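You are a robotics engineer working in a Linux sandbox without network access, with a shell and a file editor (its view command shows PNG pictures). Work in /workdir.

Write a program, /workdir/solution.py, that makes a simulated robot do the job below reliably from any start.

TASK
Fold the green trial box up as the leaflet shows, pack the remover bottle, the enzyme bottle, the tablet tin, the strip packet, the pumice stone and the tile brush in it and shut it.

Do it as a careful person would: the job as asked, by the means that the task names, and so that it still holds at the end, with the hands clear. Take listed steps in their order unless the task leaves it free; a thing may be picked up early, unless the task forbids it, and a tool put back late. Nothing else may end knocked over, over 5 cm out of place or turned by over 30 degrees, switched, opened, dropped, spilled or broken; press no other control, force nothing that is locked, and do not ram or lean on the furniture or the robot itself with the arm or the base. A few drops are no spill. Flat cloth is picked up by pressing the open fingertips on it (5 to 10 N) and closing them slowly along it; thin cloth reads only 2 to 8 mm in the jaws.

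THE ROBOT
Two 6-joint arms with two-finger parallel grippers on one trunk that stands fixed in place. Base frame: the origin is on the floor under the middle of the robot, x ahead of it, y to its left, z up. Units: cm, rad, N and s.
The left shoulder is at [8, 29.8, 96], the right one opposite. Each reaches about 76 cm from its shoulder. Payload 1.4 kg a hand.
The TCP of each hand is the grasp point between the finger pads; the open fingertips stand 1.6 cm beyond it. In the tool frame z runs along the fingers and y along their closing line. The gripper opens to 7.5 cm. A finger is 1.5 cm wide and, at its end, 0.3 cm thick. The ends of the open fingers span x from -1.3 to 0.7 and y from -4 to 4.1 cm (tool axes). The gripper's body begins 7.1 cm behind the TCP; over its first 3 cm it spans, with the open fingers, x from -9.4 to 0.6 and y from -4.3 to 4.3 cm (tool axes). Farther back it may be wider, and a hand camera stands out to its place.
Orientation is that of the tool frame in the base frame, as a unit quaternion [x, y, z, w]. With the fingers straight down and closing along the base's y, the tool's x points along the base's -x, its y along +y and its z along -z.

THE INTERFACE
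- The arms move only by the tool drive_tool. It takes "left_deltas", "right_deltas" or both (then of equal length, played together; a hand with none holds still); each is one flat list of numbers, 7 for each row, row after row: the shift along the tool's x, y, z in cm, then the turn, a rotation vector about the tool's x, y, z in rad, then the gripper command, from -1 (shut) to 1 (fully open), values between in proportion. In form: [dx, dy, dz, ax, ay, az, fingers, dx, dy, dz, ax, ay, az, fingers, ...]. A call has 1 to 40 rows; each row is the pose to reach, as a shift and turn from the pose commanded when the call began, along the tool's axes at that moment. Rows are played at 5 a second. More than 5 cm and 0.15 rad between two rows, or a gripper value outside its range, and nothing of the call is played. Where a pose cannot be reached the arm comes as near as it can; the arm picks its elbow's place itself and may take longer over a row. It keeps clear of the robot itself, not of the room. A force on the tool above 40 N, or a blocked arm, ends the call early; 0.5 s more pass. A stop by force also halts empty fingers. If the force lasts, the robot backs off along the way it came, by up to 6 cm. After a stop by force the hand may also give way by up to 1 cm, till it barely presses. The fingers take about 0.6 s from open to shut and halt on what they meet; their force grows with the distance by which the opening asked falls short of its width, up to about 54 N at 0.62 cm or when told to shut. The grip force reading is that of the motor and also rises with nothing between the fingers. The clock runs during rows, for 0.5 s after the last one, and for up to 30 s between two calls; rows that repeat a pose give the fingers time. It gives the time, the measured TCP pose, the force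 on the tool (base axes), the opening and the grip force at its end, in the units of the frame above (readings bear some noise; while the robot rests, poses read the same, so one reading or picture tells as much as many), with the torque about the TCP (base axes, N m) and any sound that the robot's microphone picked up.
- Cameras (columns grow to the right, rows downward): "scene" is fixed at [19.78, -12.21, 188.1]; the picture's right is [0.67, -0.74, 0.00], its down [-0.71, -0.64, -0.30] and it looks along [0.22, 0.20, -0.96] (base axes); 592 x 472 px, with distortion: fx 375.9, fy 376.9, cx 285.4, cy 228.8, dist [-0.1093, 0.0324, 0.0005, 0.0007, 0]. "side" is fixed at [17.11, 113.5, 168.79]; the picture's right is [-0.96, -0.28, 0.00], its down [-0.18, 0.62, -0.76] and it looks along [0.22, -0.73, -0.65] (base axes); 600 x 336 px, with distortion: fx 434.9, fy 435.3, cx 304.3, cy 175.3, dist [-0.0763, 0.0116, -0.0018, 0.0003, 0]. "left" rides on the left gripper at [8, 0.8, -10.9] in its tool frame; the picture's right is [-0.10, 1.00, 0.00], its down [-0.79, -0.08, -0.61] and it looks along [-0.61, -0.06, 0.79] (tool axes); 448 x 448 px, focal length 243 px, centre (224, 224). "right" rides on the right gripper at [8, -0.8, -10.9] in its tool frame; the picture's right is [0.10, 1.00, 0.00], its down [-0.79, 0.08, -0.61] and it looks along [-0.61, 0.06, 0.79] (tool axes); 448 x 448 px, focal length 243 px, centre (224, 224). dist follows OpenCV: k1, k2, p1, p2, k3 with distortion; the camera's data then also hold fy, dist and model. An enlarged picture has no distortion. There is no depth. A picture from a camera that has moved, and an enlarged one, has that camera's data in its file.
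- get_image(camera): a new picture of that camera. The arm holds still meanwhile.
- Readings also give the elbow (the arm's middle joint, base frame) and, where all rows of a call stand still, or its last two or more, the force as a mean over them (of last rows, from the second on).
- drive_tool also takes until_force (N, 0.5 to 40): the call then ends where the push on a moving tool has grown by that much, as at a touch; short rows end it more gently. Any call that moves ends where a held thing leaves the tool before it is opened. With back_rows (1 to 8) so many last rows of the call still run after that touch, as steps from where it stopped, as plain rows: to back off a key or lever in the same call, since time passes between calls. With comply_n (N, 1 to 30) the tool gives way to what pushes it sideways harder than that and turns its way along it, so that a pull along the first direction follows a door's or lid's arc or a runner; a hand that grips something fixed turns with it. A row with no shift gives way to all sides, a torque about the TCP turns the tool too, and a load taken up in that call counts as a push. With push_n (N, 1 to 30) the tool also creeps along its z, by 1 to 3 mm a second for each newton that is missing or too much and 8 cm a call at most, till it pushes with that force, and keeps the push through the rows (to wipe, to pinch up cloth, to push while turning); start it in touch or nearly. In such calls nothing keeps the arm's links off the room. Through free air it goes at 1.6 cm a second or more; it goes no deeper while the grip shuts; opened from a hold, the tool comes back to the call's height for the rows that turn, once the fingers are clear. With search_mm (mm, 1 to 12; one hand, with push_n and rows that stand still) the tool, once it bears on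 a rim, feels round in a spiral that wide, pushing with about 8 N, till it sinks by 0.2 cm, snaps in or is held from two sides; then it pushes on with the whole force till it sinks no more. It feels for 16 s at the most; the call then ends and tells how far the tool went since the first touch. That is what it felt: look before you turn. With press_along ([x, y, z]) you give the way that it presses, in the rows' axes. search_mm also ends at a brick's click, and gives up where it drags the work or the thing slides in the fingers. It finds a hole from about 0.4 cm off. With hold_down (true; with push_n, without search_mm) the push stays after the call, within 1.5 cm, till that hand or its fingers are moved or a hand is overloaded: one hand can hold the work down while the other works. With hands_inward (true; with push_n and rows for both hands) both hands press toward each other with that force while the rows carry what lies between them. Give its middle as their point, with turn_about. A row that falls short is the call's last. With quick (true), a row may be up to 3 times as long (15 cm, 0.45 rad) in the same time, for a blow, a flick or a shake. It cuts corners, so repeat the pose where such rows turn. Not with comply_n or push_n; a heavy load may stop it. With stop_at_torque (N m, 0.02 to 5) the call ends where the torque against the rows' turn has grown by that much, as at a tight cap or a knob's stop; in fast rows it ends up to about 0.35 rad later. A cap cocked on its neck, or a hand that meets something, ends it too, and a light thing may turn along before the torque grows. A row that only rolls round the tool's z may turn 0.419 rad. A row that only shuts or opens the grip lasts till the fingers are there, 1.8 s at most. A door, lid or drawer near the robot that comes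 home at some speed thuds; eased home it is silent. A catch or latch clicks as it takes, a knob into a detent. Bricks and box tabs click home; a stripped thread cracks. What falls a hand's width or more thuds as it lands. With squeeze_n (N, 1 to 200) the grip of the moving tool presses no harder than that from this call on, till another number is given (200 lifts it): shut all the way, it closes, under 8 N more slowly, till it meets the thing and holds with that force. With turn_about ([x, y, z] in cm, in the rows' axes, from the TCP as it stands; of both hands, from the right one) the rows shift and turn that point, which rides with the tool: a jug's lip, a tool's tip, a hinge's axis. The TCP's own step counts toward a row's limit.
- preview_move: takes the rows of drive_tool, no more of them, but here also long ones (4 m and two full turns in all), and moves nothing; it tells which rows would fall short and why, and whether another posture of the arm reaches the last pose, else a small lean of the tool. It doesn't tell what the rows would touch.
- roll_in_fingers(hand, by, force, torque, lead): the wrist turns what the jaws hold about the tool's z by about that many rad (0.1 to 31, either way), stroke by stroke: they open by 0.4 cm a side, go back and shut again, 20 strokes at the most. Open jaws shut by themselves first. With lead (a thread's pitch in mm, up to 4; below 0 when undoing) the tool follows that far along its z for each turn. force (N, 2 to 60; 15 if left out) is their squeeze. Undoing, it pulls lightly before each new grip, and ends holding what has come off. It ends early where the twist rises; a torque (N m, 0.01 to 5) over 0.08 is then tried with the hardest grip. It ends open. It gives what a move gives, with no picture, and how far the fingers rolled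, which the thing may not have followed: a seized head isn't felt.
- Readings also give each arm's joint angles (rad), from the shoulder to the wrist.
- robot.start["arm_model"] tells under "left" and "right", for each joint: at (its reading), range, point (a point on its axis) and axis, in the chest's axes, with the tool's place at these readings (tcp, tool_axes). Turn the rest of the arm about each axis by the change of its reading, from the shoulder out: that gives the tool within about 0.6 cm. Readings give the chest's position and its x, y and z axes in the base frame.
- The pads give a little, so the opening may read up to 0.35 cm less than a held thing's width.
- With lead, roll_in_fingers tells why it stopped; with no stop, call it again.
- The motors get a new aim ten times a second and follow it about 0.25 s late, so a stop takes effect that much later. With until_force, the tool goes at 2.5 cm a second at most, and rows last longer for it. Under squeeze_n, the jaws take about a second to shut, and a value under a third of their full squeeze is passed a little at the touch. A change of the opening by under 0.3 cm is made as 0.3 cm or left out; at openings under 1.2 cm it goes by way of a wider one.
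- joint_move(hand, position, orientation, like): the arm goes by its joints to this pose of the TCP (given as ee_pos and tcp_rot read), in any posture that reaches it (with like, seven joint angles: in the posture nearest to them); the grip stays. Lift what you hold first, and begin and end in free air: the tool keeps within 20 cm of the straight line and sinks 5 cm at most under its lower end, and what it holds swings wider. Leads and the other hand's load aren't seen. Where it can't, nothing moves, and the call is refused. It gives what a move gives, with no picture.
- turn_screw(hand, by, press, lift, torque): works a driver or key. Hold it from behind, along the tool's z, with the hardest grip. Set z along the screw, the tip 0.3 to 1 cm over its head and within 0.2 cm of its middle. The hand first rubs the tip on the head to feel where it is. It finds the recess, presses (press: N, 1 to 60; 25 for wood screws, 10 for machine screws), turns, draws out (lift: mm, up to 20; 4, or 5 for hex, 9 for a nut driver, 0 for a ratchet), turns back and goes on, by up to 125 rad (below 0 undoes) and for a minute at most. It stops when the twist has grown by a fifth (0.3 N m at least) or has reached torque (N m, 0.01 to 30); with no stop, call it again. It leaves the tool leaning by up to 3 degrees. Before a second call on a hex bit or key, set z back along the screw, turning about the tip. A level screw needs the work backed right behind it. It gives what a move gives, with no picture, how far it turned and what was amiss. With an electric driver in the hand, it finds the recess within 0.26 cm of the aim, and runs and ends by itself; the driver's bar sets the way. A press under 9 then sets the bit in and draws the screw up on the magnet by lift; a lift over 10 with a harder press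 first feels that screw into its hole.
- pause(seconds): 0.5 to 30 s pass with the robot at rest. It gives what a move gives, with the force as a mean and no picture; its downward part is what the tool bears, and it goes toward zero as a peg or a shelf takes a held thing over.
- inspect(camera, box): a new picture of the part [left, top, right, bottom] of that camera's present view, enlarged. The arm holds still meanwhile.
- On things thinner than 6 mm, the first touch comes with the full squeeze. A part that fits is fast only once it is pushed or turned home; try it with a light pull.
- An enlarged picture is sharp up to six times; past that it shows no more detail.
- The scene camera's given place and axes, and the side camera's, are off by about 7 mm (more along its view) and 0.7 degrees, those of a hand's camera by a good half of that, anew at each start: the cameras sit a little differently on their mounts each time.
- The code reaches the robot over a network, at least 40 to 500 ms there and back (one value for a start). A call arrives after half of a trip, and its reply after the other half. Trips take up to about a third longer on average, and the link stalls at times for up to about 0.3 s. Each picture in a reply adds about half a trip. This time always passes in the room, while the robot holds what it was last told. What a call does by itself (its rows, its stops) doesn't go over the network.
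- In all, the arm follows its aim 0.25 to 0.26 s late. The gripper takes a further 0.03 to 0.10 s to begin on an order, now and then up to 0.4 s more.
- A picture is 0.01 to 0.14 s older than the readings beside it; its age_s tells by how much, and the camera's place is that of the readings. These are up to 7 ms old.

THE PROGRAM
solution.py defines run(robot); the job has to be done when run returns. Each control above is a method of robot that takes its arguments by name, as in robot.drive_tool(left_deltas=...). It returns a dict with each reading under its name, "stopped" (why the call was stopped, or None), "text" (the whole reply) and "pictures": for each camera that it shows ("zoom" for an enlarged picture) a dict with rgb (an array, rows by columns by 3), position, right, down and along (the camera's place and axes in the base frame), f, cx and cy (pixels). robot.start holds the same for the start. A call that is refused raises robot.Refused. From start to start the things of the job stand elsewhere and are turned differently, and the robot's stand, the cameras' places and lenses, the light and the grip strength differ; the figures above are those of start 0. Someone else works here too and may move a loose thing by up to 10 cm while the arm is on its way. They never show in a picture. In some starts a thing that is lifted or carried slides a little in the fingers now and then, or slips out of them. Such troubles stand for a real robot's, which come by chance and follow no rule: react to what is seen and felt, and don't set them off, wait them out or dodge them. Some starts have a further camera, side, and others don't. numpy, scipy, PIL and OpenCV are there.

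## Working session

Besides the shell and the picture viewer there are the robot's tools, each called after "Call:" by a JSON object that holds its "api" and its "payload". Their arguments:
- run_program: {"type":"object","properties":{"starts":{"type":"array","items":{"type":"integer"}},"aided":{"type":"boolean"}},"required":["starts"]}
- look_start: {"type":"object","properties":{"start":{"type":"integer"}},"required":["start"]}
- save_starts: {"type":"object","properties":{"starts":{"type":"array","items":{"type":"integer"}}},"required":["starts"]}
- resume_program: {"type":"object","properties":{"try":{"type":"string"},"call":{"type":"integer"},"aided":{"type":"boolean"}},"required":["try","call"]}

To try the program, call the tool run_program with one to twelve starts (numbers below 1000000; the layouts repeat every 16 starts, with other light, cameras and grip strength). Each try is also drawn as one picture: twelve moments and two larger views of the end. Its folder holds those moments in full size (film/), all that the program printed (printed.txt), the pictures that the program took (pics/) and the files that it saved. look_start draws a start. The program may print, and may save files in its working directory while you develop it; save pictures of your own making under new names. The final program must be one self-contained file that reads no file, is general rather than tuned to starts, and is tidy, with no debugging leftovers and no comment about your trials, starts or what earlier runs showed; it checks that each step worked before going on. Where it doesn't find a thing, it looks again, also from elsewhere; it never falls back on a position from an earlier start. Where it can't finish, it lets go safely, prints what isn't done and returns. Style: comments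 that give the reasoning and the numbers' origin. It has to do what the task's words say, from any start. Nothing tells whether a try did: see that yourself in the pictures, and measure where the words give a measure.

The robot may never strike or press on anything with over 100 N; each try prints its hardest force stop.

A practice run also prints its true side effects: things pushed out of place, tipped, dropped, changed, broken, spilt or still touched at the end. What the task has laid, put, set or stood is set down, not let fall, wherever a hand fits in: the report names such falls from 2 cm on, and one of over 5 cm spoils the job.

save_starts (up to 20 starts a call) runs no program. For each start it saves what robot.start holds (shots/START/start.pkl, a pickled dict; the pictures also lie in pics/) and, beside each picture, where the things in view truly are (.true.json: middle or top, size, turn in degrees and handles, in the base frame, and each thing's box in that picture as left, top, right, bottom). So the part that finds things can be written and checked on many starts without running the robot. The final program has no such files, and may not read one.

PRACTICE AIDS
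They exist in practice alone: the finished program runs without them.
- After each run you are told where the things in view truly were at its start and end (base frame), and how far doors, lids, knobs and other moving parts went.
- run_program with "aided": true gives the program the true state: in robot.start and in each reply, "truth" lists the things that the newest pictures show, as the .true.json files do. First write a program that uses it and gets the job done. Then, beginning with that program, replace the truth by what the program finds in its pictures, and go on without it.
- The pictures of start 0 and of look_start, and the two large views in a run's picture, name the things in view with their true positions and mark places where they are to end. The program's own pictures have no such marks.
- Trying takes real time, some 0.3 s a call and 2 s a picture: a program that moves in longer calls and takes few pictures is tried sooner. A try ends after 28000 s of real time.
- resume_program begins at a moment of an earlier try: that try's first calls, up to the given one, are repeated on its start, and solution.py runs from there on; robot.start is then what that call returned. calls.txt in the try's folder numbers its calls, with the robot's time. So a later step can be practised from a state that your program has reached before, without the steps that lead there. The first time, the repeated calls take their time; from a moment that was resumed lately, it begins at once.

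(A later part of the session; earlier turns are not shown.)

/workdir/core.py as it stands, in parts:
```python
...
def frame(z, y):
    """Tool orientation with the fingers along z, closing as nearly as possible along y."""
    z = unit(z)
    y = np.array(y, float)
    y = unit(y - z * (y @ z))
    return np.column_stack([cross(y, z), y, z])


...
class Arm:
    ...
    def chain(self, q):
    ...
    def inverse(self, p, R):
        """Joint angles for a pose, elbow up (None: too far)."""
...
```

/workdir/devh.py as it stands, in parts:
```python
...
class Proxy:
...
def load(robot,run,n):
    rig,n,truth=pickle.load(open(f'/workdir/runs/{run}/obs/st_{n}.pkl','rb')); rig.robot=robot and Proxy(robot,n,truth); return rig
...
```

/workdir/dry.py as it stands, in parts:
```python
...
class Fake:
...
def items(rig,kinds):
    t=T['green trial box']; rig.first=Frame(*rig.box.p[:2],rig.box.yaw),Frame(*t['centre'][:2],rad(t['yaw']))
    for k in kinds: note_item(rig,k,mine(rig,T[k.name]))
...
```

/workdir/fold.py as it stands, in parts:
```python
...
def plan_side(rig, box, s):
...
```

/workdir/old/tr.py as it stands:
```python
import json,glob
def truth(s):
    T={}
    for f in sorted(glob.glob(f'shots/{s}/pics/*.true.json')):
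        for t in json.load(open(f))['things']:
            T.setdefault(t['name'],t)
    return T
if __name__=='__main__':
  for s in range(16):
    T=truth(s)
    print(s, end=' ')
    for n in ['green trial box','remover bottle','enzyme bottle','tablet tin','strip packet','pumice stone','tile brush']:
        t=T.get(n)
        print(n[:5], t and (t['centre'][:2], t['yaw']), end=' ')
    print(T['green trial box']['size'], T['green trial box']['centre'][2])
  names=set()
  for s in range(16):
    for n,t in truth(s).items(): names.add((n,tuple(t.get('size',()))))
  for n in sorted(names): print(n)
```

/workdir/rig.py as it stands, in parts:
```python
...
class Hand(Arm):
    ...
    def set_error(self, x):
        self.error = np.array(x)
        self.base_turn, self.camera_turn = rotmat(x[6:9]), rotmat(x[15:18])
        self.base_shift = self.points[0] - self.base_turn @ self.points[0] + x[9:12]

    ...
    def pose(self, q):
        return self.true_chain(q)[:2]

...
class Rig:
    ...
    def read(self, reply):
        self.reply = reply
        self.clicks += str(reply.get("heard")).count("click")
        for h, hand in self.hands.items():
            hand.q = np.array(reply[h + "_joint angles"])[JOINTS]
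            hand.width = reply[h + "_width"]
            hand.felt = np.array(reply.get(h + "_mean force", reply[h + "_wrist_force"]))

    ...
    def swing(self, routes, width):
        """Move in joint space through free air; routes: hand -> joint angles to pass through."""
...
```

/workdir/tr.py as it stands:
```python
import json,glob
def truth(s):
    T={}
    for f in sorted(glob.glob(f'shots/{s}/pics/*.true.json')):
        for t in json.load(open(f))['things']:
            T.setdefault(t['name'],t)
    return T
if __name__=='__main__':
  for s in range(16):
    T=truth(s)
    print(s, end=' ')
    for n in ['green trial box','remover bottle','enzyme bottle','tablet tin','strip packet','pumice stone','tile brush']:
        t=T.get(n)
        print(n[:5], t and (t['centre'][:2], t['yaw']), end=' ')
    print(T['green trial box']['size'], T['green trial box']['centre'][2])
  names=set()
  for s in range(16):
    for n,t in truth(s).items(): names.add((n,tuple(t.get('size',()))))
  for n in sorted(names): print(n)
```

```bash
cd /workdir && (for s in 0 2 4 6 8 10 12 14; do python3 dry.py $s; done > /tmp/d1.txt 2>&1 &  for s in 1 3 5 7 9 13 15; do python3 dry.py $s; done > /tmp/d2.txt 2>&1; wait); cat /tmp/d1.txt /tmp/d2.txt | sed 's/\. //g'
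```

```text
0 blank:-99/-99 blank:-99/-99 blank:-99/-99 12s
    first 1 second at [41.05 -1.05] work [36.05 -1.05]
    aside enzyme bottle [ 38.82 -22.79] [ 38.5 -36]
    aside pumice stone [29.79 33.54] [44.5 48]
    TROUBLE the hands find no room to move the blank
    TROUBLE the hands find no room to move the blank
    TROUBLE the hands find no room to move the blank
    FAILED 1 couldn't move the blank ['fold_sides:50', 'bring_to:30', 'persist:22']
2 side:-4.1/2.1 side:-9.5/1.8 side:-3.4/0.7 over:-2.5/0.6 29s
    first 1 second at [42.59 -0.16] work [40.09 -0.16]
    aside tablet tin [ 49.76 -27.16] [ 50-33.]
    aside pumice stone [43.03 30.66] [4442.]
4 side:-4.2/1.9 side:-9.6/0.8 side:-3.2/0.6 side:-2.4/0.9 over:-2.5/0.6 31s
    first 1 second at [41.09 -2.14] work [38.59 -2.14]
    aside remover bottle [ 25.22 -17.17] [ 26-36.]
    aside enzyme bottle [ 34.67 -29.35] [ 41-39.]
    aside tablet tin [ 45.41 -24.42] [ 56-33.]
6 side:-4.6/1.4 blank:-16.4/-1.3 side:-9.3/1.8 ear:-15.0/-0.5 side:-11.8/-0.4 over:-2.4/0.6 bottl:-2.2/0.9 40s
    first 1 second at [43.15  1.07] work [40.65  1.07]
    aside tablet tin [ 47.92 -22.56] [ 56-33.]
    aside pumice stone [37.03 37.46] [3845.]
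    DRY tight left -0.5 1.7 ['move', 'fold_side', '<lambda>']
    DRY tight left 8.6 0.1 ['move', 'let_go', 'with_holder']
8 side:-9.2/0.9 side:-2.5/0.4 side:-2.5/0.8 over:-2.4/0.6 22s
    first 1 second at [41.78 -1.24] work [39.28 -1.24]
    aside remover bottle [ 32.62 -27.83] [ 30-30.]
    aside enzyme bottle [ 46.43 -31.01] [ 51-36.]
10 side:-9.5/1.8 side:-3.4/0.7 over:-2.5/0.6 bottl:-9.4/-0.2 25s
    first 1 second at [42.6  -0.67] work [40.1  -0.67]
    aside tile brush [49.76 33.89] [5039.]
    DRY tight right -0.2 52.7 ['move', 'pick_up', 'transfer']
12 side:-9.6/0.8 side:-3.1/0.1 side:-2.5/0.8 over:-2.4/0.6 30s
    first 1 second at [42.55 -1.93] work [40.05 -1.93]
    aside strip packet [37.07 32.18] [3642.]
    aside pumice stone [57.6  17.12] [5139.]
14 side:-9.4/0.5 side:-3.2/0.6 over:-2.4/0.6 39s
    first 1 second at [41.2 -1] work [38.7 -1]
    aside enzyme bottle [ 41.35 -30.69] [ 44-36.]
    aside tablet tin [ 51.87 -20.21] [ 29-30.]
1 side:-9.6/0.8 side:-3.4/0.7 over:-2.5/0.6 30s
    first 1 second at [42.38  0.31] work [39.88  0.31]
    aside strip packet [56.8  29.03] [4145.]
    aside tile brush [60.38 18.02] [5930.]
3 side:-8.9/1.8 side:-3.4/0.7 over:-2.5/0.6 bottl:-2.2/0.5 28s
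    first 1 second at [42.61 -2.2 ] work [40.11 -2.2 ]
    aside tile brush [47.03 37.61] [4739.]
5 side:-4.8/1.6 side:-3.4/0.7 over:-2.4/0.6 packe:-3.6/0.4 24s
    first -1 second at [37.44 -1.22] work [37.44 -1.22]
    aside remover bottle [ 33.48 -32.87] [ 32.5 -36]
    aside tablet tin [ 48.61 -18.9 ] [ 53.5 -33]
7 side:-4.2/1.6 side:-9.4/0.5 side:-3.2/0.6 over:-2.4/0.6 29s
    first 1 second at [41.2 -1] work [38.7 -1]
    aside enzyme bottle [ 50.49 -18.14] [ 59-27.]
    aside tablet tin [ 39.47 -27.41] [ 38-36.]
    aside tile brush [43.06 38.28] [5039.]
9 side:-9.4/0.5 side:-3.2/0.6 over:-2.4/0.6 stone:-3.7/0.8 28s
    first 1 second at [41.2 -1] work [38.7 -1]
    aside remover bottle [ 33.84 -29.51] [ 31.5 -33]
    aside tile brush [62.33  1.47] [ 58.5 -27]
13 side:-8.8/0.8 side:-3.4/0.7 over:-2.4/0.6 27s
    first 1 second at [41.65  0.18] work [39.15  0.18]
    aside tablet tin [ 53.02 -24.84] [ 53-33.]
15 side:-99/-99 side:-99/-99 side:-99/-99 side:-99/-99 14s
    first 1 second at [37.32  0.84] work [37.32  0.84]
    aside strip packet [37.14 40.41] [3745.]
    TROUBLE the hands find no room to raise the near side
    TROUBLE the hands find no room to raise the near side
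    TROUBLE the hands find no room to raise the near side
    TROUBLE the hands find no room to raise the near side
    FAILED 1 couldn't fold the near ['fold_sides:51', 'crease:26', 'persist:22']
```

```bash
cd /workdir && cat > /tmp/scanw.py <<'E'
import sys; mode=sys.argv[1]; part=int(sys.argv[2]); sys.argv=['',str(10+part)]
exec(open('/workdir/dry.py').read().split('t=time.time(); guard')[0])
def fresh(x,y,yaw,ang):
    rig=Rig(Proxy(Fake())); rig.swing({h:[PARK] for h in rig.hands.values()},7.5); rig.box=Box(x,y,rad(yaw),ang); rig.edge=14; return rig
if mode=='ref':
    st=pickle.load(open('/workdir/runs/059_start10/st_flap.pkl','rb')); rig=fresh(40,0,0,{})
    for h,H in rig.hands.items():
        H.set_error(st['hands'][h]['error']); q=H.inverse(np.array([40,0,77.]),frame(-UP,U*H.side*-1)); print(h,q,H.pose(q)[0]-H.chain(q)[0])
elif mode=='work':
    for x,y,yaw in list(product((37.5,39.5,41.5,43.5),(-2,1),(0,8,16)))[part::2]:
        L=[]; core.LOG[0]=lambda *a:L.append(a); rig=fresh(x,y,yaw,dict(far=88,near=88))
        try:
            for n in (2,3,4,5): STAGES[n][1](rig)
        except Trouble as e: pass
        P=[l for l in L if l[0]=='PLAN']; print(x,y,yaw,'sum %.1f'%sum(l[2] for l in P),' '.join('%.0f/%.1f'%l[2:] for l in P),[l[3] for l in L if l[0]=='tip'],flush=True)
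else:
    s=1 if part else -1
    for x in ((34,36,38,40,42,44) if s>0 else (39,41,43,45,47)):
        out=[]
        for y,yaw in ((-1,-10),(-1,0),(-1,8),(-1,20),(-5,8),(3,8)):
            rig=fresh(x,y,yaw,{SIDES[-s]:88}); c=plan_side(rig,rig.box,s); out.append('%5.1f/%4.1f%s'%(c.score,c.margin,c.result[0][0].hand.name[0] if c.result else '-'))
        print(s,x,*out,flush=True)
E
python3 /tmp/scanw.py ref 0; for m in work side; do (python3 /tmp/scanw.py $m 0 > /tmp/d1.txt 2>&1 & python3 /tmp/scanw.py $m 1 > /tmp/d2.txt 2>&1; wait); cat /tmp/d1.txt /tmp/d2.txt | sort -n; done
```

```text
left [0.65 0.81 1.56 0.78 1.57 2.22] [ 0.99  1.08 -0.72]
right [0.65 0.81 1.56 0.78 1.57 2.22] [ 0.8  -0.26 -0.85]
37.5 -2 0 sum -20.5 -2/2.3 -3/1.6 -2/1.9 -3/1.6 -3/1.0 -3/1.0 -2/2.1 -2/0.6 -0/5.6 [85]
37.5 -2 16 sum -21.3 -3/1.6 -5/1.4 -2/1.8 -2/2.4 -3/0.3 -2/1.1 -1/2.1 -2/0.9 -2/1.9 [78]
37.5 -2 8 sum -20.1 -2/2.3 -4/1.4 -2/1.9 -2/1.3 -3/0.6 -3/1.0 -2/2.0 -3/0.6 -0/1.9 [85]
37.5 1 0 sum -20.2 -2/2.3 -3/1.6 -2/1.9 -3/1.6 -3/1.1 -3/1.0 -2/2.0 -2/0.6 -0/4.8 [85]
37.5 1 16 sum -21.2 -3/1.3 -5/1.4 -2/1.8 -2/2.4 -4/0.6 -2/1.2 -1/2.1 -3/0.6 -0/2.3 [85]
37.5 1 8 sum -21.1 -2/2.3 -4/1.4 -2/1.4 -3/1.6 -3/0.6 -3/1.0 -2/2.1 -3/0.6 -0/2.7 [85]
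39.5 -2 0 sum -20.2 -2/2.3 -3/1.6 -2/1.9 -3/1.6 -3/1.0 -3/1.0 -2/2.1 -2/0.6 -0/5.0 [85]
39.5 -2 16 sum -21.6 -3/1.6 -3/1.6 -2/1.6 -2/2.4 -5/0.2 -2/1.1 -1/2.1 -2/0.6 -2/2.5 [78]
39.5 -2 8 sum -19.9 -2/2.3 -3/1.6 -2/1.9 -2/1.9 -3/0.0 -3/1.0 -2/2.0 -2/0.6 -2/5.2 [78]
39.5 1 0 sum -19.9 -2/2.3 -3/1.6 -2/1.9 -3/1.6 -3/1.2 -3/1.2 -2/2.1 -2/0.6 -0/4.8 [85]
39.5 1 16 sum -20.9 -2/1.8 -3/1.6 -2/1.8 -2/2.4 -5/0.1 -2/1.2 -1/2.1 -2/0.6 -2/5.0 [78]
39.5 1 8 sum -19.6 -2/2.3 -3/1.6 -2/1.8 -3/1.6 -3/0.8 -3/1.0 -1/2.1 -2/0.6 -0/3.8 [85]
41.5 -2 0 sum -20.3 -2/2.3 -3/1.6 -2/1.9 -3/1.6 -3/1.1 -3/1.0 -2/2.1 -2/0.6 -1/2.5 [85]
41.5 -2 16 sum -21.6 -3/1.6 -3/1.6 -2/1.6 -2/2.4 -5/0.2 -2/1.1 -1/2.1 -2/0.6 -2/2.3 [78]
41.5 -2 8 sum -19.0 -2/2.3 -3/1.6 -2/1.9 -2/2.4 -3/0.7 -3/1.0 -1/2.0 -2/0.6 -1/1.9 [85]
41.5 1 0 sum -19.5 -2/2.3 -3/1.6 -2/1.9 -3/1.6 -2/1.2 -3/1.2 -2/2.1 -2/0.6 -0/4.7 [85]
41.5 1 16 sum -20.9 -2/2.2 -3/1.6 -2/1.8 -2/2.4 -5/0.2 -2/1.2 -1/2.1 -2/0.6 -2/1.4 [78]
41.5 1 8 sum -20.6 -2/2.3 -3/1.6 -2/1.9 -3/1.0 -4/0.6 -3/1.0 -1/2.1 -2/0.6 -0/4.8 [85]
43.5 -2 0 sum -19.7 -2/2.3 -3/1.6 -2/1.5 -3/1.6 -3/1.2 -3/1.2 -1/2.1 -2/0.6 -1/3.6 [85]
43.5 -2 16 sum -12.2 -3/1.3 -3/1.6 -2/1.7 -2/1.7 -2/1.7 -2/1.7 []
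43.5 -2 8 sum -20.8 -2/2.3 -3/1.6 -2/1.9 -2/2.4 -5/0.5 -3/1.0 -1/2.0 -2/0.6 -2/1.1 [85]
43.5 1 0 sum -19.2 -2/2.3 -3/1.6 -2/1.9 -3/1.6 -2/1.2 -3/1.2 -1/2.1 -2/0.6 -0/4.5 [85]
43.5 1 16 sum -24.2 -2/2.3 -3/1.6 -5/1.7 -2/2.4 -5/0.3 -2/1.2 -1/2.2 -2/0.6 -2/5.1 [78]
43.5 1 8 sum -19.8 -2/2.3 -3/1.6 -2/1.9 -2/1.5 -4/0.7 -3/1.0 -1/2.1 -2/0.6 -1/3.6 [85]
-1 39 -10.3/ 1.7l -12.1/ 0.2r -11.2/ 1.5r  -8.5/ 1.8r -12.0/ 1.5r -10.2/ 1.5r
-1 41  -9.3/ 1.8l -10.2/ 0.2r  -9.4/ 0.5l  -7.6/ 1.8r  -8.3/ 1.2l  -9.0/ 1.8r
-1 43  -8.4/ 1.8l  -9.3/ 1.8l  -9.0/ 1.8r  -6.9/ 1.8r  -8.0/ 1.1l  -8.3/ 1.8r
-1 45  -7.6/ 1.8l  -8.6/ 1.8l  -8.1/ 1.8r  -6.3/ 1.8r  -7.7/ 1.1l  -7.6/ 1.8r
-1 47  -7.0/ 1.8l  -8.0/ 1.8l  -7.4/ 1.8r  -5.8/ 1.8r  -7.3/ 1.1l  -7.1/ 1.8r
1 34  -3.7/ 2.0r  -3.5/ 1.5l  -3.5/ 1.6r  -4.0/ 1.9l  -3.5/ 1.7l  -3.4/ 1.9r
1 36  -3.6/ 2.0r  -3.4/ 1.6l  -3.5/ 2.0l  -3.8/ 1.9l  -3.5/ 1.9l  -3.6/ 1.8l
1 38  -3.5/ 2.0r  -3.3/ 1.7l  -3.4/ 2.0l  -3.7/ 1.9l  -3.4/ 1.9l  -3.5/ 1.9l
1 40  -3.4/ 2.0r  -4.4/ 1.7r  -3.3/ 2.0l  -3.6/ 1.9l  -3.3/ 1.8l  -3.4/ 1.9l
1 42  -3.3/ 1.9r  -4.5/ 1.4r  -3.2/ 1.9l  -3.5/ 1.9l  -3.2/ 1.8l  -3.3/ 1.9l
1 44  -3.2/ 1.9r -99.0/-99.0-  -4.3/ 1.5l  -3.5/ 1.9l  -4.7/ 2.1l  -4.3/ 1.6l
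```

```bash
cd /workdir && ls && wc -l *.py
```

```text
__pycache__
an.py
body.py
cal.py
cal2.py
cal3.py
calib.py
core.py
dev.py
devh.py
dry.py
fold.py
fr.py
geo.py
job.py
kin.py
lid.py
mont.py
ol.py
old
pack.py
pics
rect.py
rig.py
runs
shots
show.sh
solution.py
st.py
start0
things.py
top.py
tr.py
v
vis.py
    34 an.py
    37 body.py
    22 cal.py
    39 cal2.py
    36 cal3.py
   217 calib.py
   131 core.py
   103 dev.py
   110 devh.py
    41 dry.py
   313 fold.py
    11 fr.py
    15 geo.py
   107 job.py
    43 kin.py
   215 lid.py
    13 mont.py
    20 ol.py
   194 pack.py
    14 rect.py
   490 rig.py
     5 solution.py
    10 st.py
    79 things.py
    17 top.py
    19 tr.py
   256 vis.py
  2591 total
```

```bash
cd /workdir && cat core.py && cat job.py
```

```text
import re
from collections import namedtuple
from contextlib import suppress
from copy import copy
from itertools import product

import cv2
import numpy as np
from scipy.spatial import cKDTree
from scipy.spatial.distance import cdist
from scipy.spatial.transform import Rotation

HANDS = ("left", "right")
TABLE = 74.0
U, V, UP = np.eye(3)
rad = np.radians


LOG = [lambda *a: None, lambda *a: None]


def log(*a):
    LOG[0](*a)


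def peek(*a):
    return LOG[1](*a)


class Trouble(Exception):
    """A step could not be done."""


def unit(v):
    v = np.array(v, float)
    return v / np.linalg.norm(v)


def wrap(angle):
    return (angle + np.pi) % (2 * np.pi) - np.pi


def turn(axis, angle):
    """Rotation matrix about a unit axis (angle in rad)."""
    return rotmat(np.multiply(axis, angle))


def rotvec(R):
    return cv2.Rodrigues(np.ascontiguousarray(R))[0].ravel()


def rotmat(v):
    return cv2.Rodrigues(np.array(v, float))[0]


def cross(a, b):
    return a[..., [1, 2, 0]] * b[..., [2, 0, 1]] - a[..., [2, 0, 1]] * b[..., [1, 2, 0]]


def frame(z, y):
    """Tool orientation with the fingers along z, closing as nearly as possible along y."""
    z = unit(z)
    y = np.array(y, float)
    y = unit(y - z * (y @ z))
    return np.column_stack([cross(y, z), y, z])


JOINTS = [0, 1, 3, 4, 5, 6]
STIFFNESS = np.array([80, 80, 80, 10, 10, 10.0])
UPRIGHT = np.array([0, 0, 1, 1, 1, 0]) * np.pi / 2
TIP = 1.3


class Arm:
    def __init__(self, model, chest):
        self.at = np.array(model["at"])[JOINTS]
        self.limits = np.array(model["range"])[JOINTS]
        self.points = np.array(model["point"])[JOINTS] + chest
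        self.axes = np.array([unit(model["axis"][j]) for j in JOINTS])
        self.tcp = np.array(model["tcp"]) + chest
        self.tool = Rotation.from_matrix(np.array(model["tool_axes"]).T).as_matrix()
        p, self.down, points, axes = self.chain(UPRIGHT)
        self.senses = np.sign((axes * [UP, V, V, V, U, UP]).sum(1))
        wrist = np.r_[points[5][:2], points[4][2]]
        self.wrist = self.down.T @ (wrist - p)
        self.links = np.diff([complex(x, z) for x, _, z in (*points[:4], wrist)])

    def chain(self, q):
        R, t, points, axes = np.eye(3), np.zeros(3), [], []
        for point, axis, angle in zip(self.points, self.axes, q - self.at):
            points.append(R @ point + t)
            axes.append(R @ axis)
            r = turn(axis, angle)
            t, R = t + R @ (point - r @ point), R @ r
        return R @ self.tcp + t, R @ self.tool, np.array(points), np.array(axes)

    def inverse(self, p, R):
        """Joint angles for a pose, elbow up (None: too far)."""
        x, y, z = p + R @ self.wrist - self.points[0]
        yaw = np.arctan2(y, x)
        M = turn(UP, -yaw) @ R @ self.down.T
        pitch, roll, spin = np.arctan2(M[0, 2], M[2, 2]), -np.arcsin(np.clip(M[1, 2], -1, 1)), np.arctan2(M[1, 0], M[1, 1])
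        shoulder, upper, fore, last = self.links
        span = complex(np.hypot(x, y), z) - shoulder - last * np.exp(-1j * pitch)
        bend = (abs(span) ** 2 - abs(upper) ** 2 - abs(fore) ** 2) / (2 * abs(upper) * abs(fore))
        if abs(bend) > 1:
            return None
        elbow = np.angle(fore / upper) + np.arccos(bend)
        lift = np.angle((upper + fore * np.exp(-1j * elbow)) / span)
        return wrap(UPRIGHT + self.senses * [yaw, lift, elbow, pitch - lift - elbow, roll, spin])


HAND_SPHERES = np.array([(*p, 2.2) for p in np.linspace((8.85, 0, -12), (1.06, 0, -10.5), 4)]
                        + [(x, y, -6.3, 1.85) for x in (-8.85, -4.5, -0.2) for y in (-5.3, 0, 5.3)]
                        + [(-4.4, 0, z, 3.95) for z in (-11, -14, -17)])
FINGER_SPHERES = np.array([(-0.1, 0.15, 0.7, 0.7), (-0.4, 0.4, -1, 1), (-0.5, 0.9, -3, 1.2), (-3.3, 0.7, -3, 1.2)])
PLATE = np.array([-20, -42.1, 79.8]), np.array([15.7, 42.1, 85.0])


def spheres(chain, width):
    p, R, points, _ = chain
    fingers = FINGER_SPHERES + [0, width / 2, 0, 0]
    hand = np.vstack([fingers, fingers * [1, -1, 1, 1], HAND_SPHERES])
    t = np.linspace(0, 1, 7)[:, None]
    centres = np.vstack([hand[:, :3] @ R.T + p, points[4] + t[::3] * (points[3] - points[4]), points[3] + t * (points[2] - points[3])])
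    return centres, np.r_[hand[:, 3], [3.95] * 3, [5.55] * 7]


def plate_gap(centres, radii):
    d = np.maximum(PLATE[0] - centres, centres - PLATE[1])
    return (np.linalg.norm(np.maximum(d, 0), axis=1) - radii).min()
from pack import *

WORK_PLACE, WING_PLACE, FLAP_PLACE, PACKING_PLACE = (38.7, -1, 8), (38.6, -4.3, 30, {"base": 20}), (38.6, 1.7, 5), (39.6, -1.3, 10)


def persist(rig, what, act, done, *folds, tries=3):
    """Do a step and look at what has come of it, until it is done."""
    for _ in range(tries):
        if done():
            return
        log("STEP", what)
        try:
            act()
            observe(rig, *folds)
        except (Trouble, rig.robot.Refused) as trouble:
            print(f"Trouble while trying to {what}: {trouble}")
            log("TROUBLE", trouble)
            rig.back_off()
            rig.box.angles["base"] = 0
            observe(rig, *folds)
    if not done():
        raise Trouble(f"couldn't {what}")


def crease(rig, name, least, act, *folds):
    persist(rig, f"fold the {name}", act, lambda: rig.box.angles.get(name, 0) > least, name, *folds, tries=4)


def bring_to(rig, place):
    persist(rig, "move the blank", lambda: carry_box(rig, place), lambda: apart(rig.box, place) < 2.2)


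def prepare(rig):
    get_bearings(rig)
    for hand in rig.hands.values():
        survey(rig, hand)
    find_items(rig, KINDS)


def fold_sides(rig):
    box, work = rig.box, rig.station(*WORK_PLACE)
    first = max(SIDES, key=lambda s: plan_side(rig, box, s).score)
    places = [Box(work.p[0] + first * shift, work.p[1], work.yaw, {SIDES[first]: 88}) for shift in (0, 2.5, 5)]
    place = max(places, key=lambda place: plan_side(rig, place, -first).score - apart(place, work) / 2)
    log("first", first, "second at", place.p[:2], "work", work.p[:2])
    zone = Cloud(work_zone(box, [place, work]))
    for kind in KINDS:
        persist(rig, f"put the {kind.name} aside", lambda: put_aside(rig, kind, zone), lambda: zone.gap(rig.obstacles[kind.name], 0) > 1.5)
    crease(rig, SIDES[first], 78, lambda: fold_side(rig, first))
    bring_to(rig, place)
    crease(rig, SIDES[-first], 78, lambda: fold_side(rig, -first))
    bring_to(rig, work)


def fold_ears(rig):
    for e, s in product((1, -1), SIDES):
        crease(rig, ear_name(s, e), 70, lambda: fold_ear(rig, s, e))


def fold_front(rig):
    for s in SIDES:
        nudge_side(rig, s)
    crease(rig, "front", 38, lambda: raise_front(rig))


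def latch_front(rig):
    rig.clicks = 0
    persist(rig, "roll the inner wall over", lambda: roll_over(rig), lambda: rig.clicks > 0 and rig.box.angles["front"] > 80, "front")


def fold_back(rig):
    crease(rig, "back", 17, lambda: tip_tray(rig))


def fold_lid_edges(rig):
    wings, flap, packing = (rig.station(*place) for place in (WING_PLACE, FLAP_PLACE, PACKING_PLACE))
    for s in SIDES:
        crease(rig, SIDES[s] + " wing", 70, lambda: (shift_box(rig, wings, [flap, packing]), fold_wing(rig, s)))
    crease(rig, "flap", 55, lambda: (shift_box(rig, flap, [packing]), fold_flap(rig)))
    persist(rig, "move the box", lambda: (shift_box(rig, packing), leave_wall(rig)), lambda: not rig.holder and apart(rig.box, packing) < 3, "back")


def pack(rig):
    for kind in KINDS:
        persist(rig, f"pack the {kind.name}", lambda: transfer(rig, kind, lambda: packing_place(rig.box, kind)), lambda: packed(rig, kind, 1.3), tries=4)


def shut(rig):
    persist(rig, "shut the lid", lambda: shut_lid(rig), lambda: rig.box.angles["back"] > 80 and rig.box.angles.get("lid", 0) > 84, "back", "lid")
    rig.park(rig.right)


STAGES = [("find the blank and the things", prepare), ("fold the sides up", fold_sides), ("fold the ears in", fold_ears), ("fold the front up", fold_front),
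          ("roll the inner wall over", latch_front), ("fold the back up", fold_back), ("fold the wings and the flap in", fold_lid_edges),
          ("pack the things", pack), ("shut the lid", shut)]


def run(robot):
    rig = Rig(robot)
    for number, (_, stage) in enumerate(STAGES):
        try:
            stage(rig)
        except (Trouble, robot.Refused) as trouble:
            rig.back_off()
            print(f"Stopped: {trouble}. Not done: " + ", ".join(name for name, _ in STAGES[number:]) + ".")
            return
    print("The box is folded, packed and shut.")
```

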